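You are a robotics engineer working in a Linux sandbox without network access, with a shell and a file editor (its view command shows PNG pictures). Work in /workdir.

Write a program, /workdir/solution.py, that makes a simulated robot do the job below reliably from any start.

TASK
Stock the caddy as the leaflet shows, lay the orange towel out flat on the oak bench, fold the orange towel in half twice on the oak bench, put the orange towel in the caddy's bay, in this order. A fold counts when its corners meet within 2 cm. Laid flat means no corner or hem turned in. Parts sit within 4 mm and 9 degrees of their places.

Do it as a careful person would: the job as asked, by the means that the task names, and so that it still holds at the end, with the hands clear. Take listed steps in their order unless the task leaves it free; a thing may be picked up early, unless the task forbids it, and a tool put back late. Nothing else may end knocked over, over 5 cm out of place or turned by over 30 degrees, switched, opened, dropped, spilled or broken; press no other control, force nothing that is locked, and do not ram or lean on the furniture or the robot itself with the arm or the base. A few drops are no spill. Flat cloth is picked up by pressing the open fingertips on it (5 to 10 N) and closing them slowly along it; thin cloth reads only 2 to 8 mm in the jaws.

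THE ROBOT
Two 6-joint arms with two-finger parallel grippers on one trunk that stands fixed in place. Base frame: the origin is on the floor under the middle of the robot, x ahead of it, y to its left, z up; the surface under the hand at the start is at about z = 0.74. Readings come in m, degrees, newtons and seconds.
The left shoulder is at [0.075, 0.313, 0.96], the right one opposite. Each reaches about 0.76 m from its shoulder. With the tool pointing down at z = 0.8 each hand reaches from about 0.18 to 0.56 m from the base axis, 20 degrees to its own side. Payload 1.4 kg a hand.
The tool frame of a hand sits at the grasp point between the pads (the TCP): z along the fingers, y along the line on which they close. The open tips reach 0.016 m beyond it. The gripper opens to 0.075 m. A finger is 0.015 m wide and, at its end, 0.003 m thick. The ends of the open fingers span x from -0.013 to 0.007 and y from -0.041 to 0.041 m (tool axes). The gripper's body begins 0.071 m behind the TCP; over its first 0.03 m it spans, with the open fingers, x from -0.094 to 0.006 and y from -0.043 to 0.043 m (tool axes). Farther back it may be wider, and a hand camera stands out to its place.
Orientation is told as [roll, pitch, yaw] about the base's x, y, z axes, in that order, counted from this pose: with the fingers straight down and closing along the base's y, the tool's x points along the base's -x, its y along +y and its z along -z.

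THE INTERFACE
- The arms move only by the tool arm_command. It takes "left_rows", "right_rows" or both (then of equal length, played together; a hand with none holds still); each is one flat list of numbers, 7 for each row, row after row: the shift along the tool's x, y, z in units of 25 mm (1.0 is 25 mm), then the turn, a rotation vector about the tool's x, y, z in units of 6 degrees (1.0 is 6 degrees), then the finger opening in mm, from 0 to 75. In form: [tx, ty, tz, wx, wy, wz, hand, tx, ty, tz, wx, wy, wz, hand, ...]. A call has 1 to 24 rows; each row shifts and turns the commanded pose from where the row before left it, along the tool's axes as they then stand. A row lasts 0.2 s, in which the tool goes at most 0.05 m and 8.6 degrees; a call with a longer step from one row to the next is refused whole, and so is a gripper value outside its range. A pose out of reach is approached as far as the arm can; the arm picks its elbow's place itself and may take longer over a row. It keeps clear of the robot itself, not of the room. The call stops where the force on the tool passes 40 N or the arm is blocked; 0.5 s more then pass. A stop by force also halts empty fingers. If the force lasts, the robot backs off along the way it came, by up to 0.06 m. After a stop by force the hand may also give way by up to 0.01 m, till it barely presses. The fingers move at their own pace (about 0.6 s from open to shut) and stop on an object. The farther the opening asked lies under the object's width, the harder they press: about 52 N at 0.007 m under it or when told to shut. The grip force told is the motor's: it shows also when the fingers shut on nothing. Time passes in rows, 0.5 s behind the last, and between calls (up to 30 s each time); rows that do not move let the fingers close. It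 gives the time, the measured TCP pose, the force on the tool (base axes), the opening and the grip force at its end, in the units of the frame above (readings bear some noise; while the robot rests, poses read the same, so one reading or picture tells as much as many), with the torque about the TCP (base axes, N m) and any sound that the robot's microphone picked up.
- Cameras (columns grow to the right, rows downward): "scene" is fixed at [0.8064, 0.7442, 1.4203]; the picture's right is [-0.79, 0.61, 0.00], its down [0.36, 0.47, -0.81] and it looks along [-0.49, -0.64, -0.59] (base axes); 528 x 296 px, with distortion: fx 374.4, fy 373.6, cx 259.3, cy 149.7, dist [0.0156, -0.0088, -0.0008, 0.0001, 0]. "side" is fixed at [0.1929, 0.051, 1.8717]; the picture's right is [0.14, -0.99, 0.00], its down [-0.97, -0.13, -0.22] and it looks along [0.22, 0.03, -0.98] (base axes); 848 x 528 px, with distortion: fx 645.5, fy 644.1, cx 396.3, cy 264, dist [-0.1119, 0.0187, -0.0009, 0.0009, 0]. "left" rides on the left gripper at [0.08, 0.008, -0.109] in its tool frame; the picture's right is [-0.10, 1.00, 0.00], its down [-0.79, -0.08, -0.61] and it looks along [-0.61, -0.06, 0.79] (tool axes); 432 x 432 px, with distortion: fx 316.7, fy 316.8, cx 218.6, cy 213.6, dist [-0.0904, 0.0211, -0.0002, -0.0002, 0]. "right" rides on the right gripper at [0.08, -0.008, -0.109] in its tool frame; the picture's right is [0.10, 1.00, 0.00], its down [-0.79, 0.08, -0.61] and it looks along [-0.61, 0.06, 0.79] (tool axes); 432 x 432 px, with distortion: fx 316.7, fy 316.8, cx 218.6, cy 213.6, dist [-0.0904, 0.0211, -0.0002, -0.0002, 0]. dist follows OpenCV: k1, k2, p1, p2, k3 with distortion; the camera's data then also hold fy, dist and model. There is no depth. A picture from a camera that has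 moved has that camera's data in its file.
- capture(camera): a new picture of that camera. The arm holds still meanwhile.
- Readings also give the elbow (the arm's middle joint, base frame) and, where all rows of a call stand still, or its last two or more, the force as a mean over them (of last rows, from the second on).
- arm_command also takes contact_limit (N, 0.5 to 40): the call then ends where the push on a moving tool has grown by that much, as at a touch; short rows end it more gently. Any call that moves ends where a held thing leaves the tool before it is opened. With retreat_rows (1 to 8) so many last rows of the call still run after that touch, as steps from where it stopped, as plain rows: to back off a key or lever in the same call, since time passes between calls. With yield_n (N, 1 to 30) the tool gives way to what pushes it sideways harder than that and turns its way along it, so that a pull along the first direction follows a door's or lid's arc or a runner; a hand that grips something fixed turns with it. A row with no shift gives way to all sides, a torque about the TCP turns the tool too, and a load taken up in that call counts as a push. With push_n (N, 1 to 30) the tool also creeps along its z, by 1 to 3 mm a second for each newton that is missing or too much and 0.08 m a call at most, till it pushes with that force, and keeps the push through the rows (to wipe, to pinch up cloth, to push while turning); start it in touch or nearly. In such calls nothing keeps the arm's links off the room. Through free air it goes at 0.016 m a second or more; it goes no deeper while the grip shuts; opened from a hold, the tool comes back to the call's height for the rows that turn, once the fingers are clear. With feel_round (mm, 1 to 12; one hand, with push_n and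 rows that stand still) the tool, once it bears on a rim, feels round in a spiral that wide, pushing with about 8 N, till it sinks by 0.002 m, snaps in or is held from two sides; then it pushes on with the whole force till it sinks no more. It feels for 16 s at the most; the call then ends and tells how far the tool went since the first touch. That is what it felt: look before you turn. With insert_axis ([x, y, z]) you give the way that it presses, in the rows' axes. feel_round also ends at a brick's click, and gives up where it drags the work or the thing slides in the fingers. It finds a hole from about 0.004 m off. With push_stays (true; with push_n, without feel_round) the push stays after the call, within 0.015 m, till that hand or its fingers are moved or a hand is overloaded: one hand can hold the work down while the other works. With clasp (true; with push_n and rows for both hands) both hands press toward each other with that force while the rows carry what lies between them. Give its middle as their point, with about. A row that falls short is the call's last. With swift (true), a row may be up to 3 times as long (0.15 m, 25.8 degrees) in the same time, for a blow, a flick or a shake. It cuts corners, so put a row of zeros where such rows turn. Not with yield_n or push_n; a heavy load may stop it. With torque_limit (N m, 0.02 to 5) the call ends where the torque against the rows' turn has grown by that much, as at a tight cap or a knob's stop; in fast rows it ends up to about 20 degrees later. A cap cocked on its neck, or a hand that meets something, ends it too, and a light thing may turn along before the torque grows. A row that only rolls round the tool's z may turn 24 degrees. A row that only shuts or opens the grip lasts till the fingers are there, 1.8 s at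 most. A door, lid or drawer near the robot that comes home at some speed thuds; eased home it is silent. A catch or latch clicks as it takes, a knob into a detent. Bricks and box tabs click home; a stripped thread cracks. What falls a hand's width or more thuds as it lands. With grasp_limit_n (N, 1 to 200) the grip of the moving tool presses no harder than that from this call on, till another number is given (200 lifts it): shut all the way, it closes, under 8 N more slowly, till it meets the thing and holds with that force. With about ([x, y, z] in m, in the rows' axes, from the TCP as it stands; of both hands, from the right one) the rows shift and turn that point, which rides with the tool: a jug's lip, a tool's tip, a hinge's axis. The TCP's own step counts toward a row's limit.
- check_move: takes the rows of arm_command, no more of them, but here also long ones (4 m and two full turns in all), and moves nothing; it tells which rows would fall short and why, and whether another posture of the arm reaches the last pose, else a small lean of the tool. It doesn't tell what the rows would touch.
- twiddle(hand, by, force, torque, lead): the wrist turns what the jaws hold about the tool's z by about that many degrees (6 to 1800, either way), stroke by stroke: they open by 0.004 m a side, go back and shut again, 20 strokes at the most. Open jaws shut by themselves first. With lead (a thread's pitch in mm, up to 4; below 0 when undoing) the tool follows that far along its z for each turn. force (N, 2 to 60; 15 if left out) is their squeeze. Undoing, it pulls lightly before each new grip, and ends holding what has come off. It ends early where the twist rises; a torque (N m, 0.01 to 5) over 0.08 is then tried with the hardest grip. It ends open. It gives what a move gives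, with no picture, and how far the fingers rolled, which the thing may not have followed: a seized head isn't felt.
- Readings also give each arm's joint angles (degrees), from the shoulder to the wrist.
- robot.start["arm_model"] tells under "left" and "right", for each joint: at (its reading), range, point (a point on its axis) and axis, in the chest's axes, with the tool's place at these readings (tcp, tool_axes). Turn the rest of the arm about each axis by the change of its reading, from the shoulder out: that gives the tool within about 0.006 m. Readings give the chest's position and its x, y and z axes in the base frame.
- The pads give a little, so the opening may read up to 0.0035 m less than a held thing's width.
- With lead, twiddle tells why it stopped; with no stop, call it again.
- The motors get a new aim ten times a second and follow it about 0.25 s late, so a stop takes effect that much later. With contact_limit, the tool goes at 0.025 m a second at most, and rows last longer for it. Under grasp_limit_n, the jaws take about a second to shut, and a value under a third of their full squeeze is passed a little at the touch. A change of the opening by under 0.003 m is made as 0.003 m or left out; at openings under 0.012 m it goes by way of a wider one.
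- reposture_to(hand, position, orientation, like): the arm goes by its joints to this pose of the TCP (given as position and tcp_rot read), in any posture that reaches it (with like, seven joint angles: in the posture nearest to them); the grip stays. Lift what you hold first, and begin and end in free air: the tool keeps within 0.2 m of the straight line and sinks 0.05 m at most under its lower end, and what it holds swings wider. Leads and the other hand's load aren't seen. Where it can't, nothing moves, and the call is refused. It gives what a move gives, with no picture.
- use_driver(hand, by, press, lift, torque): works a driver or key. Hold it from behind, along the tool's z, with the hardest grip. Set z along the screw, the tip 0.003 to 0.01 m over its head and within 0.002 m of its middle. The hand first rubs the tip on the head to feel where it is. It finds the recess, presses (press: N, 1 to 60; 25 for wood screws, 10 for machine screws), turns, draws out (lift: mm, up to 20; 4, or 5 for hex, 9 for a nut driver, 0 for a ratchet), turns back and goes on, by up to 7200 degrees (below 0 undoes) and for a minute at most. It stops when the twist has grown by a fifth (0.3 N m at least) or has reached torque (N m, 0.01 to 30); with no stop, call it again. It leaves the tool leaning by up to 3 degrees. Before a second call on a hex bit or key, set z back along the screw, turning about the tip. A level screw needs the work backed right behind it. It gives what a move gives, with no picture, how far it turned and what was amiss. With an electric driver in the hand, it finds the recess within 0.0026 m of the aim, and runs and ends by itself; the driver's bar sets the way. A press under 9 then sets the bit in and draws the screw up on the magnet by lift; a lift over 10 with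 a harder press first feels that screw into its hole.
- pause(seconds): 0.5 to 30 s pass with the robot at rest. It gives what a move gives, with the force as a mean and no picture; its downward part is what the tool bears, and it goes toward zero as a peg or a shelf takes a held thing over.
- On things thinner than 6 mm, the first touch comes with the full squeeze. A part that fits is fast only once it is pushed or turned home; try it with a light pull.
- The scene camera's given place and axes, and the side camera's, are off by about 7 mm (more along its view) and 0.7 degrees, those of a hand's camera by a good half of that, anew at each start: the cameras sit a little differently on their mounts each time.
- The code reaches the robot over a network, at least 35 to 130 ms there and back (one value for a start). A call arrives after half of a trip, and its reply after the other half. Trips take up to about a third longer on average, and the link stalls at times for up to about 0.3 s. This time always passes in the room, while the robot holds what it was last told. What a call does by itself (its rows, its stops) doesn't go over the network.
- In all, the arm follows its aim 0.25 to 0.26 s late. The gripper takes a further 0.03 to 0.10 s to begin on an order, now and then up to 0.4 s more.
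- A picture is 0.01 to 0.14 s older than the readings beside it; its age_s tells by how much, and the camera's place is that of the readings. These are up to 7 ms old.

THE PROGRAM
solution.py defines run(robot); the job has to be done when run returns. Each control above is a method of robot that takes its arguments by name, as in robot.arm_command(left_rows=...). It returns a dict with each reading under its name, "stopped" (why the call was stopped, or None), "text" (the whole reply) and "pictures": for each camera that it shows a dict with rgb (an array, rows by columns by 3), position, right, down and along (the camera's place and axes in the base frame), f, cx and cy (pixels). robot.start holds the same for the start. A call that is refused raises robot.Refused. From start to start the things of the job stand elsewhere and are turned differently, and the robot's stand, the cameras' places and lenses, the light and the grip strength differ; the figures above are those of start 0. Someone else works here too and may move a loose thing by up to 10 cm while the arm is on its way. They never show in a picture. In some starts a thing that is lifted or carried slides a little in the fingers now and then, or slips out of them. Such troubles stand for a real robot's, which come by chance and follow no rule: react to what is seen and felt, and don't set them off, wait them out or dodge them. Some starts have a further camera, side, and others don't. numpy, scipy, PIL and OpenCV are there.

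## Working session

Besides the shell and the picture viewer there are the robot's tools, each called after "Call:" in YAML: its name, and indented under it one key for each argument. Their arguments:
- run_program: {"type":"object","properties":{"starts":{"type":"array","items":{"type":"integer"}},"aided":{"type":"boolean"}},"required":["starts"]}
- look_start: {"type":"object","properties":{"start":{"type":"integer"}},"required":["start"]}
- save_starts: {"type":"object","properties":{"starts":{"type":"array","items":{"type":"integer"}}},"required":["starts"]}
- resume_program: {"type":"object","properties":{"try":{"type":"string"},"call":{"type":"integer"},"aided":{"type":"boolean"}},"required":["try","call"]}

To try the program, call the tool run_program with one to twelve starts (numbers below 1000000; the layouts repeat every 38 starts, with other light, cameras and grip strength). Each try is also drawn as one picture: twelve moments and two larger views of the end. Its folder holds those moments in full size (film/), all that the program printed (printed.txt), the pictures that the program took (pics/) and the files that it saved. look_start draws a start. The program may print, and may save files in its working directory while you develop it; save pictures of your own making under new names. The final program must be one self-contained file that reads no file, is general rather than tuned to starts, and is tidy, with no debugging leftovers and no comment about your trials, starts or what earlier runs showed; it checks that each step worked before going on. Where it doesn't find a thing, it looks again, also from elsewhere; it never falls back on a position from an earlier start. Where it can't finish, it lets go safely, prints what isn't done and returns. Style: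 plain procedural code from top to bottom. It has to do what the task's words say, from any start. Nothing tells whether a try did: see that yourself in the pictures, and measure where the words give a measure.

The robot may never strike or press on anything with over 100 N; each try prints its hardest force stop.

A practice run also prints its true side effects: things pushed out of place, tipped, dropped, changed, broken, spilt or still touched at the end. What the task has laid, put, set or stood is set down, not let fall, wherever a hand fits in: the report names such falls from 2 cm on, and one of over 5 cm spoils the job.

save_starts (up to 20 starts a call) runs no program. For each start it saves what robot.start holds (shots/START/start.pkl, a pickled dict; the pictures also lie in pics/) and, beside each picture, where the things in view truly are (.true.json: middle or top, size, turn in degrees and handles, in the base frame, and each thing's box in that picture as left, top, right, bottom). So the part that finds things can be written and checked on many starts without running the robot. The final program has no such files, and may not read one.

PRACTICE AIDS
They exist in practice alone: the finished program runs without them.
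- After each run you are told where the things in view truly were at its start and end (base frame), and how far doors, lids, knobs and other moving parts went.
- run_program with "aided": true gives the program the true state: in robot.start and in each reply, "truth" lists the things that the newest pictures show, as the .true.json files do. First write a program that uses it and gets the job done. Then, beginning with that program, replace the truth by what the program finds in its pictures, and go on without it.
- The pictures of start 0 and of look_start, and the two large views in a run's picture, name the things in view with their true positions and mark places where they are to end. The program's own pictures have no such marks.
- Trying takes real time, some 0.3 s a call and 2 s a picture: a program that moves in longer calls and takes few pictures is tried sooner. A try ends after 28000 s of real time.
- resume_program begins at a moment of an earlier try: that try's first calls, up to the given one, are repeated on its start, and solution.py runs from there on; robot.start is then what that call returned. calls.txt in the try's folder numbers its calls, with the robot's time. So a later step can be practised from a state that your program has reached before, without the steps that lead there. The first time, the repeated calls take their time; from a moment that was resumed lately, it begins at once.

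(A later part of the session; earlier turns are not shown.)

```bash
cd /workdir && cat src/move.py && cat exp.py src/dev.py mk.sh mkres.sh
```

```text
# ---------------------------------------------------------------- moving
# Rows are steps from the commanded pose, which is kept in state["aim"]. Friction holds each joint back by its
# lag, so the aim leads by that much along the way the joint last turned.

LAG = np.array([0.3, 0.8, 0.55, 0.4, 0.35, 0.35])
STIFFNESS = np.radians([80, 80, 80, 10, 10, 10])
BACKLASH = np.array([0.1, 0, 0, 0, 0, 0])
STILL = [0.0] * 6


def read_pose(hand):
    reply = state["reply"]
    return np.array(reply[hand + "_position"]), Rotation.from_euler("xyz", reply[hand + "_tcp_rot"], degrees=True).as_matrix() @ TOOL_DOWN


def joints_now(hand):
    return joints_for(hand, *read_pose(hand)) + state["loose"][hand]


def tool_now(hand):
    return true_pose(hand, joints_now(hand))


def width_now(hand):
    return state["reply"][hand + "_grip_width"]


def play(rows, **options):
    """Plays rows, a list for each hand; tells why they were stopped, if they were."""
    for first in range(0, len(next(iter(rows.values()))), 24):
        flat = {hand + "_rows": [float(x) for row in part[first:first + 24] for x in row] for hand, part in rows.items()}
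        before = {hand: joints_now(hand) for hand in rows}
        state["reply"] = state["robot"].arm_command(**flat, **options)
        for hand in rows:
            state["loose"][hand] = np.clip(before[hand] - joints_for(hand, *read_pose(hand)), -BACKLASH, BACKLASH)
        if state["reply"]["stopped"]:
            for hand in rows:
                state["aim"][hand] = read_pose(hand)
            return state["reply"]["stopped"]
    return None


def command(paths, touching=False, **options):
    """Leads each hand through its list of joint readings; the lists are equally long."""
    aims, runs = {}, {}
    for hand, path in paths.items():
        last, way, runs[hand] = joints_now(hand), state["way"][hand], np.zeros(6)
        aims[hand] = [state["aim"][hand]]
        for q in path:
            moving = np.abs(q - last) > 0.06
            turned = np.where(moving, np.sign(q - last), way)
            runs[hand] = np.where(turned == way, runs[hand], 0) + np.abs(q - last) * moving
            way, last = turned, np.where(moving, q, last)
            aims[hand].append(pose_for(hand, q + LAG * way))
        state["way"][hand], state["aim"][hand] = way, aims[hand][-1]
    rows = {hand: [] for hand in paths}
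    for k in range(len(path)):
        steps = {hand: (a[k + 1][0] - a[k][0], rotvec(a[k][1].T @ a[k + 1][1])) for hand, a in aims.items()}
        count = max(int(max(np.linalg.norm(shift) / 0.048, np.linalg.norm(turn) / 0.145)) + 1 for shift, turn in steps.values())
        for hand, (shift, turn) in steps.items():
            for part in range(count):
                axes = aims[hand][k][1] @ rot(turn * part / count)
                rows[hand].append([*(shift @ axes / count / 0.025), *(np.degrees(turn) / count / 6), state["grip"][hand]])
    for hand in paths:
        rows[hand].append(STILL + [state["grip"][hand]])
    stopped = play(rows, **options)
    for hand, path in paths.items():
        if not stopped and not touching:
            state["loose"][hand] = np.where(runs[hand] > 0.6, -BACKLASH * state["way"][hand], state["loose"][hand])
            q, aimed = joints_now(hand), joints_for(hand, *state["aim"][hand])
            missed = np.linalg.norm(pose_for(hand, q)[0] - pose_for(hand, path[-1])[0]) > 0.02
            state["aim"][hand] = pose_for(hand, np.where((runs[hand] > 0.4) | missed, q + LAG * state["way"][hand], aimed))
        log('move', hand[0], len(rows[hand]), 't' * touching, np.round(tool_now(hand)[0], 4), np.round((tool_now(hand)[0] - true_pose(hand, path[-1])[0]) * 1000, 1), round(width_now(hand) * 1000, 1), stopped or '', extra())  #dev
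    return stopped


def set_grip(hands, opening, **options):
    for hand in hands:
        state["grip"][hand] = opening * 1000.0
    return play({hand: [STILL + [opening * 1000.0]] for hand in hands}, **options)


def levers(hand, point):
    """How a point of the tool moves for each degree of each joint."""
    q = joints_now(hand)
    places = np.array([p + R @ point for p, R in (pose_for(hand, q + 0.1 * e) for e in np.eye(7, 6, -1))])
    return (places[1:] - places[0]).T / 0.1


def aim_at(hand, q, count=1):
    """Takes the aim to these joint readings in so many rows. Gives how far the tool went."""
    before, start, rows = joints_now(hand), tool_now(hand)[0], []
    count = max(count, steps_between(state["aim"][hand], pose_for(hand, q), 0.03))
    for between in np.linspace(joints_for(hand, *state["aim"][hand]), q, count + 1)[1:]:
        (p, R), aim = state["aim"][hand], pose_for(hand, between)
        rows.append([*((aim[0] - p) @ R / 0.025), *(np.degrees(rotvec(R.T @ aim[1])) / 6), state["grip"][hand]])
        state["aim"][hand] = aim
    play({hand: rows + [STILL + [state["grip"][hand]]]})
    turned = joints_now(hand) - before
    state["way"][hand] = np.where(np.abs(turned) > 0.08, np.sign(turned), state["way"][hand])
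    log('nudge', hand[0], np.round((tool_now(hand)[0] - start) * 1000, 1), np.round(state['reply'][hand + '_contact_force'], 1), state['reply']['stopped'] or '')  #dev
    return tool_now(hand)[0] - start


def nudge(hand, down, aside=(0, 0, 0)):
    """Lowers the aim by a small step and shifts it with the least turn of the joints. Gives how far the tool went."""
    p, R = state["aim"][hand]
    point = state["held"][hand]["at"] if state["held"][hand] else np.zeros(3)
    return aim_at(hand, joints_for(hand, p - down * UP, R) + np.linalg.pinv(levers(hand, point)) @ aside)


def press(hand, point, force):
    """Bears straight down with this force on what the tool's point touches. Gives how far the tool went."""
    turns = -force * np.degrees(levers(hand, point)[2]) / STIFFNESS
    return aim_at(hand, joints_now(hand) + turns + np.clip(turns, -LAG, LAG), 2)


def poses_between(a, b, count):
    turn = rotvec(a[1].T @ b[1])
    return [(a[0] + (b[0] - a[0]) * k / count, a[1] @ rot(turn * k / count)) for k in range(1, count + 1)]


def steps_between(a, b, step):
    return int(max(np.linalg.norm(b[0] - a[0]) / step, np.linalg.norm(rotvec(a[1].T @ b[1])) / 0.12)) + 1


def straight(hand, a, b, step):
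    return [read_joints(hand, *pose) for pose in poses_between(a, b, steps_between(a, b, step))]


def by_joints(hand, a, b, step):
    count = int(max(np.abs(b - a).max() / 6.5, np.linalg.norm(pose_for(hand, a)[0] - pose_for(hand, b)[0]) / step)) + 1
    return [a + (b - a) * k / count for k in range(1, count + 1)]


def slide(hand, goal, step=0.02, **options):
    """Moves the tool in a straight line."""
    return command({hand: straight(hand, tool_now(hand), goal, step)}, **options)


def settle(hand, place, within):
    """Corrects the tool's place till it is within so much of the one wanted."""
    for _ in range(6):
        off = place - tool_now(hand)[0]
        if np.linalg.norm(off * [1, 1, 0.6]) < within:
            break
        nudge(hand, 0.0, np.clip(off, -0.004, 0.004))


def look(hand):
    picture = state["robot"].capture(camera=hand)
    view = hand_view(hand, picture["pictures"][hand], width_now(hand))
    view["joints"] = view["joints"] + state["loose"][hand]
    place_view(view)
    keep(view, picture)  #dev
    return view


# ---------------------------------------------------------------- keeping clear

ENVELOPES = {"yellow": [(0.078, 0.012), (0.108, 0.0165)], "white": [(0.086, 0.016)], "red": [(0.074, 0.025), (0.086, 0.017), (0.128, 0.005)],
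             "blue": [(0.09, 0.018), (0.128, 0.0105)], "pink": [(0.108, 0.011)], "purple": [(0.055, 0.0135), (0.084, 0.0085)], "green": [(0.056, 0.026)]}
HAND_BALLS = np.array([[-0.044, 0, -0.125, 0.04], [0.088, 0, -0.118, 0.026], [-0.005, 0, -0.003, 0.02]]
                      + [[x, side * y, z, r] for side in (-1, 1) for x, y, z, r in ((-0.045, 0.075, -0.07, 0.03), (-0.06, 0.02, -0.04, 0.022))])
WALL_Y = -0.6


@functools.lru_cache(None)
def gripper_balls(millimetres):
    """The gripper as balls in tool axes, rows of place and radius: first the two blades, then the rest."""
    half, blades = millimetres / 2000.0, []
    for back in np.linspace(0, 0.058, 7):
        low, high = max(-0.09, -0.009 - 1.45 * back), 0.007 - 0.09 * back
        for s in np.linspace(-1, 1, 2 + int((high - low) / 0.016)):
            thick = 0.003 + back * (0.12 + 0.26 * (1 - s * s))
            blades += [[(low + high + s * (high - low)) / 2, side * y, 0.016 - back, 0.0] for side in (-1, 1) for y in (half, half + thick)]
    outer = max(0.046, half + 0.024)
    rest = [[x, y, z, 0.004] for x in (-0.09, -0.067, -0.044, -0.021, 0.002) for y in np.linspace(-outer, outer, 9) for z in (-0.066, -0.097)]
    rest += [[x, y, -0.048, 0.004] for x in (-0.07, -0.044, -0.018) for y in (-outer, -half - 0.014, half + 0.014, outer)]
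    rest += [[-0.044, 0, z, 0.042] for z in (-0.125, -0.16, -0.19)] + [[x, 0, -0.128, 0.009] for x in (0.0, 0.015, 0.03, 0.045, 0.06)]
    return np.array(blades), np.array(rest + [[0.088, 0, -0.118, 0.03]])


def supply_balls(thing):
    angle = np.linspace(0, 2 * math.pi, 8, endpoint=False)
    heights = np.linspace(0, HEIGHTS[thing["name"]], 6)
    radii = [next(r for top, r in ENVELOPES[thing["name"]] if top >= h - 1e-6) for h in heights]
    own = np.array([[r * math.cos(a), r * math.sin(a), h] for h, r in zip(heights, radii) for a in angle])
    return np.column_stack([thing["at"] + own @ thing["axes"].T, np.zeros(len(own))])


def outside(a, b):
    """Distance from a body, given the distances beyond two of its faces that meet squarely."""
    return np.hypot(np.maximum(a, 0), np.maximum(b, 0)) + np.minimum(np.maximum(a, b), 0)


def gap_to_supply(thing, points):
    own = (points - thing["at"]) @ thing["axes"]
    out = np.hypot(own[:, 0], own[:, 1])
    return np.min([outside(out - r, np.maximum(own[:, 2] - top, -own[:, 2])) for top, r in ENVELOPES[thing["name"]]], axis=0)


def gap_to_box(thing, half, top, points):
    own = np.abs((points - thing["at"]) @ thing["axes"])
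    return outside(outside(own[:, 0] - half[0], own[:, 1] - half[1]), points[:, 2] - top)


def gaps(points, without=()):
    """Distance of each point from all that stands about, but for what is named in without."""
    found = [points[:, 1] - WALL_Y, outside(points[:, 0] - 0.14, points[:, 2] - 0.93)]
    if "bench" not in without:
        found.append(points[:, 2] - BENCH_Z)
    for name, thing in state["things"].items():
        if name in without:
            continue
        if name in PROFILES:
            found.append(gap_to_supply(thing, points))
        elif name == "leaflet":
            x, y, z = ((points - thing["at"]) @ thing["axes"]).T
            face = np.max([z * math.cos(LEAFLET_SLOPE) - x * math.sin(LEAFLET_SLOPE), z - LEAFLET_TOP, x - 0.22], axis=0)
            found.append(outside(face, np.abs(y) - LEAFLET_HALF) - 0.006)
        else:
            half, top = {"caddy": (CADDY_HALF, CADDY_TOP), "tray": (TRAY_HALF, TRAY_TOP)}.get(name) or (thing["half"], thing["top"])
            found.append(gap_to_box(thing, half, top, points))
    return np.min(found, axis=0)


def arm_parts(hand, pose, q):
    """The elbow, the wrist, and the way of the link beyond the wrist."""
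    out = heading(q[0])
    upper, link = (math.sin(a) * out + math.cos(a) * UP for a in np.radians([q[1], q[1] + q[2] + q[3]]))
    return ARM_BASE[hand] + SHOULDER_OUT * out + UPPER_ARM * upper, pose[0] - pose[1] @ WRIST_TO_TCP - WRIST_LINK * link, link


def arm_balls(hand, q):
    """The forearm, the wrist's motors and the gripper as a few balls, rows of place and radius."""
    p, R = pose_for(hand, q)
    elbow, wrist, link = arm_parts(hand, (p, R), q)
    hinge = cross(link, heading(q[0] + 90))
    arm = [[*(elbow + part * (wrist - elbow)), 0.035] for part in (0, 0.25, 0.5, 0.75)]
    arm += [[*(wrist + along * link + out * hinge), r] for along, out, r in ((0, 0, 0.055), (0.037, 0.06, 0.035), (0.074, 0.006, 0.036), (0.074, 0.066, 0.038))]
    return np.vstack([arm, np.column_stack([p + HAND_BALLS[:, :3] @ R.T, HAND_BALLS[:, 3]])])


def apart(a, b):
    """The distance between two sets of balls."""
    return float((np.linalg.norm(a[:, None, :3] - b[:, :3], axis=2) - a[:, None, 3] - b[:, 3]).min())


def clearance(hand, pose, opening, held=None, without=(), q=None):
    """The least distance of the hand, its forearm and what it holds from anything else."""
    p, R = pose
    balls = np.vstack(gripper_balls(round(opening * 1000)) + ((supply_balls(held),) if held else ()))
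    elbow, wrist, _ = arm_parts(hand, pose, joints_for(hand, p, R) if q is None else q)
    points = np.vstack([p + balls[:, :3] @ R.T, wrist + np.linspace(0, 0.8, 5)[:, None] * (elbow - wrist)])
    camera = points[len(balls) - (len(supply_balls(held)) if held else 0) - 1]
    own_arm = np.linalg.norm((camera - ARM_BASE[hand])[:2]) - 0.085
    return min(float((gaps(points, without) - np.append(balls[:, 3], [0.045] * 5)).min()), own_arm)


def within_reach(hand, pose):
    return min(joint_margin(read_joints(hand, *pose)), joints_for(hand, *pose)[2] - JOINT_LOW[2] + 6)


def raised(hand, pose, z):
    """The pose at height z or above, drawn toward the arm as far as its reach needs."""
    p = np.array([pose[0][0], pose[0][1], max(z, pose[0][2])])
    for _ in range(12):
        if z <= pose[0][2] or within_reach(hand, (p, pose[1])) > 0:
            break
        p = p + 0.015 * unit((ARM_BASE[hand] - p) * [1, 1, 0])
    return p, pose[1]


def travel(hand, goal, without=()):
    """Takes the hand to the goal by the lowest way that keeps clear of everything."""
    start, held = tool_now(hand), state["held"][hand]
    opening, step = max(width_now(hand), state["grip"][hand] / 1000.0), 0.028 if held else 0.04
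    ends = [(pose[0], clearance(hand, pose, opening, held, without)) for pose in (start, goal)]
    best, other = None, arm_balls(OTHER[hand], joints_now(OTHER[hand]))
    for lift in np.arange(0, 0.25, 0.03):
        z = min(start[0][2], goal[0][2]) + lift
        up, over = raised(hand, start, z), raised(hand, goal, z)
        first, second = read_joints(hand, *up), read_joints(hand, *over)
        path = straight(hand, start, up, 0.02) + [first] if z > start[0][2] + 0.005 else []
        path += by_joints(hand, first, second, step)
        path += [second] + straight(hand, over, goal, 0.02) if z > goal[0][2] + 0.005 else [read_joints(hand, *goal)]
        spare = 1.0
        for q in by_halves(path):
            pose = true_pose(hand, q)
            need = min([0.025] + [gap + 0.25 * np.linalg.norm(pose[0] - p) for p, gap in ends]) - 0.003
            spare = min(spare, clearance(hand, pose, opening, held, without, q) - need, (joint_margin(q) + 3) / 500, apart(arm_balls(hand, q), other) - 0.008)
        if best is None or spare > best[0]:
            best = spare, path
        if spare >= 0:
            break
    log('travel', hand[0], round(lift, 2), round(best[0], 3), np.round([e[1] for e in ends], 3))  #dev
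    return command({hand: best[1]})


def by_halves(path):
    return path + [(a + b) / 2 for a, b in zip(path, path[1:])]


def park(hand):
    side = np.sign(ARM_BASE[hand][1])
    if side * tool_now(hand)[0][1] < 0.36 or tool_now(hand)[0][2] < 0.93:
        travel(hand, (np.array([0.29, side * 0.39, 0.97]), tool_axes(side * 15, 0)))


def lookout(hand, target, turn, tilt, distance):
    """A clear pose from which the hand's camera sees the target, near the wanted turn from the arm's way, tilt and distance."""
    place, _ = mount_of(hand)
    yaw, best = bearing(target - ARM_BASE[hand]), None
    options = [(abs(more) + 0.7 * abs(lean) + 200 * farther + 40 * (1 - part), more, lean, farther, part) for more in (0, 10, 20, 30, 40)
               for lean in (0, -12, 12) for farther in (0, 0.04, 0.09, 0.15) for part in (1.0, 0.5)]
    for _, more, lean, farther, part in sorted(options):
        R = tool_axes(yaw + part * turn, tilt + more, lean)
        pose = target - R @ (place + (distance + farther) * unit([-0.38, -0.04 * np.sign(place[1]), 0.92])), R
        if within_reach(hand, pose) > 2 and clearance(hand, pose, state["grip"][hand] / 1000.0, state["held"][hand]) > state["berth"]:
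            best = pose
            break
    return best


def look_at(hand, target, turn=0, tilt=0, distance=0.28):
    pose = lookout(hand, np.asarray(target, float), turn, tilt, distance)
    if pose is None:
        return None
    travel(hand, pose)
    return look(hand)


def run(robot):
    restore(robot)
    cloth = see_towel(np.array([0.44, 0.01, 0.743]))
    fold_once(cloth)
    cloth = see_towel(cloth['middle'] - [0.08, 0, 0], CLOTH_Z + PLY)
    snap('fold1'); mark('fold1'); log(box_of(cloth).round(3)[:, :2].tolist())
    facing = fold_again(cloth)
    cloth = see_towel(cloth['middle'] - 0.08 * facing, CLOTH_Z + 2 * PLY)
    snap('fold2'); mark('fold2'); log(box_of(cloth).round(3)[:, :2].tolist(), facing)
    stow(cloth, facing)
    look_at('right', bay_middle(), 0, 0, 0.33)
    park('right')
    snap('end')


import pickle, time, traceback
LOG = []
NM = dict(blue='blue screen spray', red='red air blower', white='white swab tube', yellow='yellow key brush', green='green gel tub', purple='purple lube bottle', pink='pink keycap puller', caddy='grey cleaning caddy', towel='orange towel', tray='beige supplies tray')
TRUTH = {}
np.set_printoptions(suppress=True, legacy='1.25', linewidth=300)
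def log(*a):
    with open('log.txt', 'a') as f: print('%d' % state.get('reply', {}).get('time', 0), '#%d' % len(LOG), *a, file=f)
def extra():
    return ' | '.join(l[:260] for l in state['reply']['text'].split('\n') if not l.startswith(('left_', 'right_', 'time', 'chest', 'left joint', 'right joint', 'stopped')) and l.strip() and 'truth' not in l[:20])
def keep(view, reply):
    for t in reply.get('truth') or []:
        o = TRUTH.get(t['name'])
        if o and 'centre' in t and 'centre' in o and np.linalg.norm(np.subtract(t['centre'], o['centre'])) > 0.008 and t['name'] != NM.get(state.get('busy')):
            log('MOVED', t['name'], o['centre'], t['centre'], t.get('tilt'))
        TRUTH[t['name']] = t
    LOG.append(dict({k: view[k] for k in ('K', 'dist', 't', 'R', 'hand', 'joints', 'opening', 'tool')}, png=cv2.imencode('.png', view['rgb'])[1], truth=reply.get('truth'),
                    held=state['held'][view['hand']], things={n: {k: v for k, v in t.items()} for n, t in state['things'].items()}, unknowns=dict(state['unknowns'])))
def truth_of(t):
    T = TRUTH.get(NM[t['name']])
    o = 'm%.2f n%d ' % (t['match'], len(t['edges'][0])) if 'match' in t else ''
    if not T: return o + str(np.round(t['at'], 3))
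    c = t['at'] + (t['axes'][:, 2] * HEIGHTS[t['name']] / 2 if t['name'] in HEIGHTS else -0.014 * UP)
    return o + 'err' + str(np.round((c - T['centre']) * 1000, 1)) + ' tilt %s' % T.get('tilt')
def true_miss(name):
    T, C = TRUTH.get(NM[name]), TRUTH.get(NM['caddy'])
    if not T or not C: return ''
    h = np.array(C['centre']) + rot(UP * np.radians(C['yaw'])) @ [RINGS[name][0], RINGS[name][1], 0.014 + HEIGHTS[name] / 2]
    return 'miss' + str(np.round((T['centre'] - h) * 1000, 1)) + ' tilt %s' % T.get('tilt')
def save():
    pickle.dump(dict(log=LOG, snaps=SNAPS, cloths=CLOTHS, state={k: v for k, v in state.items() if k not in ('robot', 'reply')}), open('log.pkl', 'wb'))
def mark(name):
    state['reply'] = state['robot'].arm_command(left_rows=STILL + [state['grip']['left']])
    log('MARK', name, state['reply']['time'])
    pickle.dump({k: v for k, v in state.items() if k not in ('robot',)} | dict(reply={k: v for k, v in state['reply'].items() if k != 'pictures'}), open(name + '.pkl', 'wb'))
LAYOUTS = {0: [0.407, -0.29], 1: [0.46, -0.345], 2: [0.507, -0.415], 3: [0.332, -0.326], 4: [0.535, -0.339], 5: [0.473, -0.293], 6: [0.451, -0.374], 7: [0.446, -0.377], 8: [0.414, -0.446], 9: [0.554, -0.425], 10: [0.499, -0.39], 11: [0.321, -0.293], 12: [0.472, -0.315], 13: [0.524, -0.368], 14: [0.444, -0.334], 15: [0.419, -0.312], 16: [0.461, -0.405], 17: [0.462, -0.335], 18: [0.511, -0.36], 19: [0.46, -0.437], 20: [0.478, -0.295], 21: [0.419, -0.318], 22: [0.439, -0.261], 23: [0.428, -0.438], 24: [0.416, -0.301], 25: [0.391, -0.383], 26: [0.465, -0.442], 27: [0.451, -0.306], 28: [0.369, -0.373], 29: [0.449, -0.355], 30: [0.365, -0.455], 31: [0.466, -0.382], 32: [0.475, -0.305], 33: [0.497, -0.355], 34: [0.469, -0.28], 35: [0.455, -0.198], 36: [0.455, -0.452], 37: [0.543, -0.425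]}
def layout():
    c = state['things']['caddy']['at'][:2]
    return min(LAYOUTS, key=lambda i: np.linalg.norm(c - LAYOUTS[i]))
def snap(tag, cams=('side', 'scene')):
    for c in cams:
        r = state['robot'].capture(camera=c)
        for t in r.get('truth') or []: TRUTH[t['name']] = t
        SNAPS.append((tag, c, cv2.imencode('.png', r['pictures'][c]['rgb'])[1]))
    T = TRUTH.get(NM['towel'])
    if T: log('TOWEL', tag, (np.array(T['own_corners']) * 1000).round().astype(int).tolist(), T['lies_open'], T['top_z'], {k: v for k, v in T.items() if k not in ('name', 'centre', 'corners', 'own_corners', 'lies_open', 'top_z', 'box')} or '')
SNAPS = []; CLOTHS = []
job = run
def run(robot):
    t0 = time.time()
    try:
        job(robot)
    except Exception:
        log(traceback.format_exc()); print('CRASH')
    log('END real', round(time.time() - t0), 'cpu', round(time.process_time()))
    save()
cat src/kin.py src/cam.py src/see.py prof.py src/see2.py src/cal.py src/bench.py src/move.py src/survey.py src/stock.py $(ls src/towel.py 2>/dev/null) ${1:-exp.py} src/dev.py > solution.py; python -m py_compile solution.py
# usage: sh mkres.sh runs/X/laid.pkl exp.py  -> solution.py with the pickled state embedded
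python - "$1" <<'P'
import pickle,base64,zlib,sys
s=pickle.load(open(sys.argv[1],'rb')); s['sightings']=[]; t=s.pop('reply')['time']
open('/tmp/embed.py','w').write('\n\nimport base64, zlib, pickle\nSAVED = %r\n'%base64.b64encode(zlib.compress(pickle.dumps(s)))+'''def restore(robot):
    state.clear(); state.update(pickle.loads(zlib.decompress(base64.b64decode(SAVED))), robot=robot, reply=robot.start)
''')
import os,re
for l in open(os.path.dirname(sys.argv[1])+'/calls.txt'):
    if ('%.1f'%t) in l: print(l.strip()[:100])
P
cat /tmp/embed.py ${2:-exp.py} > /tmp/exp_res.py; sh mk.sh /tmp/exp_res.py
```

```bash
cd /workdir && cat src/survey.py && cat exp_t1.py exp_t2.py && cat t23.py t31.py t41.py sh.sh sw.sh
```

```text
# ---------------------------------------------------------------- finding things

STEPS = [("yellow", "white", "red", "blue"), ("pink", "purple", "green")]
SUPPLIES = STEPS[0] + STEPS[1]
# Places (x, y to the hand's own side, z, yaw to that side, tilt) from which the two hands look over the bench.
OUTLOOKS = [(0.27, 0.34, 0.98, 5, 0), (0.43, 0.33, 0.98, 0, 10), (0.42, 0.16, 0.97, -15, 10), (0.27, 0.17, 0.99, -25, -5)]
MORE_OUTLOOKS = [(0.25, 0.42, 0.98, 30, 0), (0.4, 0.44, 0.98, 15, 15), (0.33, 0.25, 0.98, -60, -10), (0.33, 0.3, 0.98, 60, -10)]


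def hole_of(name, caddy=None):
    caddy = caddy or state["things"]["caddy"]
    return caddy["at"] + caddy["axes"] @ [RINGS[name][0], RINGS[name][1], 0]


def level_at(point):
    """The height of what a thing stands on there."""
    for name, half, level in (("tray", TRAY_HALF, TRAY_FLOOR), ("caddy", CADDY_HALF, CADDY_FLOOR)):
        thing = state["things"].get(name)
        if thing and (np.abs((point - thing["at"]) @ thing["axes"])[:2] < half).all():
            return level
    return BENCH_Z if "tray" in state["things"] else TRAY_FLOOR


def is_ring(view, thing):
    """Whether what looks like this supply is only its ring on the caddy."""
    if "caddy" not in state["things"]:
        return False
    spots = on_level(view, project(view, thing["at"] + UP * np.array([[0.02], [0.04], [0.06]])), CADDY_TOP)
    return np.linalg.norm(spots - hole_of(thing["name"]), axis=1).min() < 0.035


def spot(view, name, slack=0.3, anywhere=True):
    """The caddy or a standing supply as this view shows it: where it was known to be, else anywhere."""
    others = [thing for thing in state["things"].values() if thing["name"] in PROFILES]
    known, seen = state["things"].get(name), None
    if known and name == "caddy":
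        seen = fit_thing(view, known, freedom(0.01, 0.003 * slack, slack, 3), others, (9, 6, 3, 2.5, 2))
        seen = seen if seen and seen["match"] > 0.55 and len(seen["edges"][0]) >= 40 else None
    elif known:
        seen = fit_thing(view, known, freedom(0.01, 0.002 * slack, slack, 0), others)
        seen = seen if seen and seen["match"] > 0.5 and seen["whole"] > 0.2 and fill_of(view, seen) > 0.25 else None
    if seen or not anywhere:
        return seen
    if name == "caddy":
        return find_caddy(view, others, slack)
    seen = find_standing(view, name, level_at(known["at"]) if known else TRAY_FLOOR, others, slack)
    if seen and abs(level_at(seen["at"]) - seen["at"][2]) > 0.0015 and slack < 1:
        seen = find_standing(view, name, level_at(seen["at"]), others, slack)
    return seen if seen and not is_ring(view, seen) and abs(seen["at"][1]) < 0.6 else None


def upright(seen):
    """The thing as it must truly stand: level, on what is under it."""
    name = seen["name"]
    return {"name": name, "at": np.array([*seen["at"][:2], CADDY_TOP if name == "caddy" else level_at(seen["at"])]),
            "axes": rot(UP * math.radians(bearing(seen["axes"][:, 0]))) if name == "caddy" else np.eye(3)}


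def record(view, seen, within=0.005):
    """Keeps a sighting for the calibration. A thing seen away from its known place has been moved."""
    known = state["things"].get(seen["name"])
    if known is None or np.linalg.norm((known["at"] - seen["at"])[:2]) > within or abs(wrap(bearing(known["axes"][:, 0]) - bearing(seen["axes"][:, 0]))) > 300 * within:
        known = state["things"][seen["name"]] = upright(seen)
    state["sightings"].append({"view": {key: view[key] for key in ("hand", "joints", "K")} if "light" not in view else view["light"], "thing": known, "edges": seen["edges"]})
    view["light"] = state["sightings"][-1]["view"]
    place_stocked()


def place_stocked():
    for name in state["stocked"]:
        state["things"][name] = {"name": name, "at": hole_of(name) - (CADDY_TOP - CADDY_FLOOR) * UP, "axes": np.eye(3), "sunk to": CADDY_TOP}


def update(view):
    """Notes where things stand that this view shows away from their known places."""
    for name in ("caddy",) + SUPPLIES:
        known = state["things"].get(name)
        if name in state["stocked"] or any(held and held["name"] == name for held in state["held"].values()):
            continue
        seen = spot(view, name)
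        if not seen or seen["match"] < 0.62 or seen["whole"] < 0.3:
            continue
        if known is None or np.linalg.norm((seen["at"] - known["at"])[:2]) > max(0.012, 0.12 * np.linalg.norm(seen["at"] - view["t"]) ** 2):
            log('UPDATE', name, truth_of(seen), known and np.round(known['at'], 3))  #dev
            record(view, seen)


def look_over(outlooks):
    """Both hands look from these places, together."""
    pictures = []
    for x, y, z, yaw, tilt in outlooks:
        goals = {hand: read_joints(hand, np.array([x, side * y, z]), tool_axes(side * yaw, tilt)) for hand, side in (("left", 1), ("right", -1))}
        count = max(len(by_joints(hand, joints_now(hand), goal, 0.04)) for hand, goal in goals.items())
        command({hand: list(np.linspace(joints_now(hand), goal, count + 1)[1:]) for hand, goal in goals.items()})
        pictures += [look(hand) for hand in goals]
    return pictures


def first_sightings(views):
    """Finds each thing where most of the views agree that it is, before the arms are calibrated."""
    state["sightings"] = []
    for name in ("caddy",) + SUPPLIES:
        state["things"].pop(name, None)
        found = [(view, seen) for view in views for seen in [spot(view, name, state["slack"])] if seen]
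        groups = [[(view, seen) for view, seen in found if np.linalg.norm((seen["at"] - middle["at"])[:2]) < 0.015 * state["slack"]] for _, middle in found]
        for view, seen in max(groups, key=lambda group: sum(seen["whole"] for _, seen in group), default=[]):
            record(view, seen, 1.0)
    calibrate()
    for view in views:
        place_view(view)


def survey():
    """Looks the bench over, finds everything and calibrates the arms. False if it finds no caddy or no supply."""
    views = look_over(OUTLOOKS)
    for hand in OTHER:
        state["gains"][hand] = oak_gains([view["rgb"] for view in views if view["hand"] == hand])
    for view in views:
        balance(view, state["gains"][view["hand"]])
    for outlook in [None] + MORE_OUTLOOKS:
        views += look_over([outlook]) if outlook else []
        for hand in OTHER:
            tips = find_fingertips([view for view in views if view["hand"] == hand])
            if tips is not None:
                state["tips"][hand] = tips
        calibrate()
        for view in views:
            place_view(view)
        first_sightings(views)
        if len(state["tips"]) == 2 and "caddy" in state["things"] and sum(name in state["things"] for name in SUPPLIES) >= 5:
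            break
    if "caddy" not in state["things"] or not any(name in state["things"] for name in SUPPLIES):
        return False
    note_fixtures(views)
    state["slack"], state["berth"] = 1.5, 0.045
    park("right")
    middle = np.median([state["things"][name]["at"] for name in SUPPLIES if name in state["things"]], axis=0) + 0.04 * UP
    views += [look_at("left", middle, *way) for way in ((-70, 0, 0.33), (0, 0, 0.3), (70, 0, 0.33), (0, 30, 0.36))]
    park("left")
    rings = np.mean([hole_of(name) for name in SUPPLIES], axis=0)
    views += [look_at("right", rings, *way) for way in ((-65, 0, 0.25), (0, 35, 0.27), (65, 0, 0.25), (0, 0, 0.24))]
    park("right")
    views = [view for view in views if view]
    for hand in OTHER:
        tips = find_fingertips([view for view in views if view["hand"] == hand])
        state["tips"][hand] = state["tips"][hand] if tips is None else tips
    first_sightings(views)
    note_fixtures(views)
    state["sightings"] = []
    for name in SUPPLIES:
        if name in state["things"]:
            state["things"][name] = upright(state["things"][name])
    for view in views:
        for name in ("caddy",) + SUPPLIES:
            seen = spot(view, name, 0.5, False)
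            if seen:
                record(view, seen, 0.015)
    calibrate()
    for view in views:
        place_view(view)
    note_fixtures(views)
    state["berth"] = 0.025
    return True


def note_fixtures(views):
    """Finds the leaflet, the tray, the bench's front edge and the heap of the towel."""
    supplies = [state["things"][name]["at"] for name in SUPPLIES if name in state["things"]]
    for name, thing in (("leaflet", find_leaflet(views)), ("tray", find_tray(views, np.median(supplies, axis=0)))):
        if thing:
            state["things"][name] = dict(thing, name=name)
    state["front"] = find_front_edge(views)
    note_heap(views)


def towel_mask(views):
    orange = ndimage.binary_opening(share_of(views, "orange", MAP_POINTS + 0.003 * UP)[0] > 0.4, iterations=2)
    labels, count = ndimage.label(ndimage.binary_closing(orange, iterations=2))
    return ndimage.binary_fill_holes(labels == 1 + np.argmax(np.bincount(labels.ravel())[1:])) if count else None


def note_heap(views):
    mask = towel_mask(views)
    if mask is not None:
        (x, y), size, turn = cv2.minAreaRect((MAP_POINTS[mask][:, :2] * 1000).astype(np.float32))
        state["things"]["towel"] = {"name": "towel", "at": np.array([x / 1000, y / 1000, BENCH_Z]), "axes": rot(UP * math.radians(turn)),
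                                    "half": np.array(size) / 2000, "top": BENCH_Z + 0.055}


def begin(robot):
    state.clear()
    state.update(robot=robot, reply=robot.start, things={}, sightings=[], tips={}, mount={}, slack=4.0, berth=0.06,
                 unknowns={hand: np.zeros(UNKNOWNS) for hand in OTHER}, gains={hand: np.ones(3) for hand in OTHER},
                 way={hand: np.zeros(6) for hand in OTHER}, loose={hand: np.zeros(6) for hand in OTHER}, touches={hand: [] for hand in OTHER},
                 stocked=[], grip={hand: 75.0 for hand in OTHER}, held={hand: None for hand in OTHER})
    state["aim"] = {hand: read_pose(hand) for hand in OTHER}
    for hand, (p, R) in state["aim"].items():
        camera = view_of(robot.start["pictures"][hand])
        state["mount"][hand] = (camera["t"] - p) @ R, R.T @ camera["R"]


def best_hold(hand, point, yaw):
    options = [np.array([*point, yaw + turn, tilt]) for tilt in (10, 20, 30, 38) for turn in (0, -12, 12, -25, 25)]
    def merit(h):
        return min(within_reach(hand, hold_pose(h)), 6) + 500 * min(0.02, clearance(hand, hold_pose(above(h, 0.02)), 0.03, None, ('towel',))) - 0.1 * abs(h[3] - yaw) - 0.05 * abs(h[4] - 25)
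    h = max(options, key=merit); log('hold', hand, np.round(h, 3), round(merit(h), 1))
    return h


def towel_try():
    park('left'); park('right'); snap('start')
    c = np.array(TRUTH[NM['towel']]['own_corners']); c[:, 2] = BENCH_Z + 0.003
    along = unit(c[3] - c[2]); out = cross(along, UP); yaw = bearing(out)
    holds = {'left': best_hold('left', c[3] - 0.024 * along - 0.015 * out, yaw - 15), 'right': best_hold('right', c[2] + 0.024 * along - 0.015 * out, yaw + 15)}
    for hand in OTHER:
        log('PINCH', hand, pinch(hand, holds[hand]), width_now(hand)); look(hand)
    snap('pinched')
    y = float(np.clip((c[2][1] + c[3][1]) / 2, -0.05, 0.08)); x = max(0.25, state['front'] + 0.02)
    def pair(x, z, span, tilt=35):
        return {hand: np.array([x, y + s * span / 2, z, -s * 15, tilt]) for hand, s in (('left', 1), ('right', -1))}
    def go(pairs, step=0.02):
        return lead({hand: [p[hand] for p in pairs] for hand in OTHER}, step)
    go([pair(x + 0.12, 0.93, 0.165), pair(x, 1.09, 0.165)]); snap('hung')
    span = 0.165
    for k in range(8):
        span += 0.012
        go([pair(x, 1.09, span)])
        got = np.linalg.norm((hold_now('left') - hold_now('right'))[:3])
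        log('span', round(span, 3), round(got, 4), state['reply']['left_contact_force'], state['reply']['right_contact_force'], width_now('left'), width_now('right'))
        if span - got > 0.008: break
    span = got - 0.003
    snap('taut'); look('left'); look('right')
    go([pair(x + 0.08, 1.01, span), pair(x + 0.2, 0.9, span)]); snap('half')
    go([pair(x + 0.29, 0.79, span), pair(x + 0.33, 0.75, span)]); snap('down')
    for w in (0.01, 0.02, 0.03): set_grip(list(OTHER), w)
    go([pair(x + 0.33, 0.8, span)]); snap('open')
    park('left'); park('right'); snap('laid')


def run(robot):
    begin(robot)
    log('survey', survey(), {n: truth_of(t) for n, t in state['things'].items() if n in PROFILES or n == 'caddy'}, state.get('front'))
    if layout() in (2, 8, 21, 3, 12):
        return towel_try()
    for name in SUPPLIES:
        state['busy'] = name
        log('STOCK', name, stock(name))
        if state['held']['left'] or state['held']['right']: break
    park('right'); park('left')
    mark('stocked')


def take(hand, cloth, corner, yaw):
    for opening, margin in ((0.04, 0.008), (0.055, 0.012), (0.07, 0.014)):
        merit, hold = corner_hold(hand, cloth, corner, yaw, opening, margin)
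        if pinch(hand, hold, opening):
            look(hand)
            return hold, opening
    return None


def hang_and_lay(cloth, left, right, middle, way, tag):
    yaw = bearing(left - right) - 90
    holds = {}
    for hand, corner, s in (('left', left, 1), ('right', right, -1)):
        holds[hand] = take(hand, cloth, corner, yaw - 12 * s)
        if holds[hand] is None: return False
    snap(tag + 'pinched')
    opening = max(h[1] for h in holds.values())
    holds = {hand: h[0] for hand, h in holds.items()}
    span = np.linalg.norm((holds['left'] - holds['right'])[:3]); yaw = bearing(holds['left'] - holds['right']) - 90
    turns = {hand: float(np.clip(holds[hand][3] - yaw, -25, 25)) for hand in holds}
    def pair(ahead, z, span, liked, tilts=range(-20, 80, 6)):
        return {hand: with_tilt(hand, [middle[0] + way * ahead, middle[1] + s * span / 2, z], turns[hand], liked, tilts)[1] for hand, s in (('left', 1), ('right', -1))}
    def go(pairs, step=0.02):
        return lead({hand: [p[hand] for p in pairs] for hand in OTHER}, step, touching=True)
    up = {hand: above(holds[hand], 0.06) for hand in holds}
    go([up, pair(0.0, 0.94, span, 25), pair(-0.18, 1.08, span, 35)]); snap(tag + 'hung')
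    for k in range(10):
        span += 0.012
        go([pair(-0.18, 1.08, span, 35)])
        got = np.linalg.norm((hold_now('left') - hold_now('right'))[:3])
        log('span', round(span, 3), round(got, 4), state['reply']['left_contact_force'], state['reply']['right_contact_force'], width_now('left'), width_now('right'))
        if span - got > 0.011: break
    span = got
    snap(tag + 'taut')
    go([pair(-0.18, 1.045, span, 35), pair(-0.11, 1.0, span, 30), pair(0.0, 0.89, span, 25)]); snap(tag + 'half')
    end = pair(0.135, 0.746, span, 20, range(-20, 43, 6))
    go([pair(0.105, 0.78, span, 20, range(-20, 43, 6)), end]); snap(tag + 'down')
    spread(end, opening); snap(tag + 'open')
    return True


def towel_try():
    middle = state['things']['towel']['at']
    cloth = see_towel(middle); snap('start'); CLOTHS.append(cloth)
    cs = corners_of(cloth); log('corners', cloth['area'], cloth['unseen'], [(np.round(c['at'][:2], 3).tolist(), round(c['angle'])) for c in cs])
    left, right = (max(cs, key=lambda c: c['at'] @ heading(15 + 45 * s))['at'] for s in (1, -1))
    tray, caddy = state['things']['tray']['at'], state['things']['caddy']['at']
    ys = np.arange(-0.2, 0.2, 0.005); x = max(state['front'] + 0.025, 0.25) + 0.15
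    rim = rim_points(np.array([0.15, 0.15]), 0.004)
    y = max(ys, key=lambda y: min(gaps(rim + [x, y, BENCH_Z], ('bench', 'towel', 'leaflet')).min(), 0.06) - 0.05 * abs(y))
    middle = np.array([x, y, BENCH_Z]); log('middle', middle)
    if not hang_and_lay(cloth, left, right, middle, 1, 'a'): return
    cloth = see_towel(middle); snap('alaid'); CLOTHS.append(cloth)
    cs = corners_of(cloth); log('corners', cloth['area'], cloth['unseen'], [(np.round(c['at'][:2], 3).tolist(), round(c['angle'])) for c in cs])
    left, right = (max(cs, key=lambda c: c['at'] @ heading(135 * s))['at'] for s in (1, -1))
    if not hang_and_lay(cloth, left, right, middle, -1, 'b'): return
    cloth = see_towel(middle); snap('blaid'); CLOTHS.append(cloth)
    cs = corners_of(cloth); log('corners', cloth['area'], cloth['unseen'], [(np.round(c['at'][:2], 3).tolist(), round(c['angle'])) for c in cs])
    mark('laid')


def run(robot):
    begin(robot)
    log('survey', survey(), {n: truth_of(t) for n, t in state['things'].items() if n in PROFILES or n == 'caddy'}, state.get('front'))
    towel_try()
from dv import *
import sys
# run:k for hand views, run:tag:cam for snaps
ims=[]
for a in sys.argv[3:]:
    p=a.split(':'); D=L(p[0])
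    if len(p)==2: im=pic(D['log'][int(p[1])])
    else:
        im=cv2.imdecode([s for s in D['snaps'] if s[0]==p[1] and s[1]==p[2]][int(p[3]) if len(p)>3 else 0][2],1)
        if p[2]=='side': im=im[60:492,210:642]
        else: im=cv2.resize(im[20:296,110:386],(432,432),interpolation=cv2.INTER_CUBIC)
    ims.append(im)
grid(ims,int(sys.argv[1]),'a',float(sys.argv[2]))
exec(open('lib2.py').read())
import sys,re
# run:k  -> top-down rectified view k with the true corners
ims=[]
for a in sys.argv[3:]:
    run,k=a.split(':'); D=load(run); e=D[int(k)]; v=vw(e); T=tr(e,'towel')
    c=np.array(T['own_corners']); mid=c.mean(0); g=np.arange(0.21,-0.21,-0.001)
    P=np.stack(np.broadcast_arrays(mid[0]+g[:,None],mid[1]+g[None,:],0.745),-1)
    im=np.clip(sample(v['colour'],project(v,P)),0,255).astype(np.uint8).copy()
    px=lambda p:(int(round((mid[1]+0.21-p[1])*1000)),int(round((mid[0]+0.21-p[0])*1000)))
    for i,q in enumerate(c):
        q=on_level(v,project(v,q[None]),0.745)[0]; cv2.circle(im,px(q),2,(0,0,255),-1); cv2.putText(im,str(i),px(q),0,0.5,(0,0,255))
    ims.append(im)
grid(ims,int(sys.argv[1]),'a',float(sys.argv[2]))
from lib2 import *
import sys
# run k0 k1 ... : cloth map from these views + masks
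Lg=load(sys.argv[1]); ks=[int(k) for k in sys.argv[2:]]
vs=[vw(Lg[k]) for k in ks]
T=tr(Lg[ks[0]],'towel'); mid=np.array([*T['centre'][:2],CLOTH_Z])
c=cloth_map(vs,mid)
ims=[]
for v in vs:
    im=np.clip(v['colour'],0,255).astype(np.uint8).copy(); m=colour_mask(v,'orange')>0
    im[~m]=(im[~m]*0.45).astype(np.uint8); im[v['clear']<0.99]=(0,0,120)
    for q in project(v,c['outline']): cv2.circle(im,(int(q[0]),int(q[1])),0,(0,255,0),-1)
    ims.append(im)
print(box_of(c).round(3)[:,:2].tolist(), np.round(T['own_corners'],3).tolist())
grid(ims,min(4,len(ims)),'b',0.7)
grep -v -E " (move|travel|nudge|station|survey|MOVED) " runs/$1/log.txt | cut -c1-${2:-200}
grep -v -E " (travel|nudge|station|MOVED) " runs/$1/log.txt | sed -E 's/#[0-9]+ move (.) [0-9]+ t? ?\[[^]]*\] \[[^]]*\]/\1/' | cut -c1-${2:-150} | awk '{ if ($2=="l"||$2=="r") printf "%s ", $2 $3 ($4?"!":""); else print }'
```

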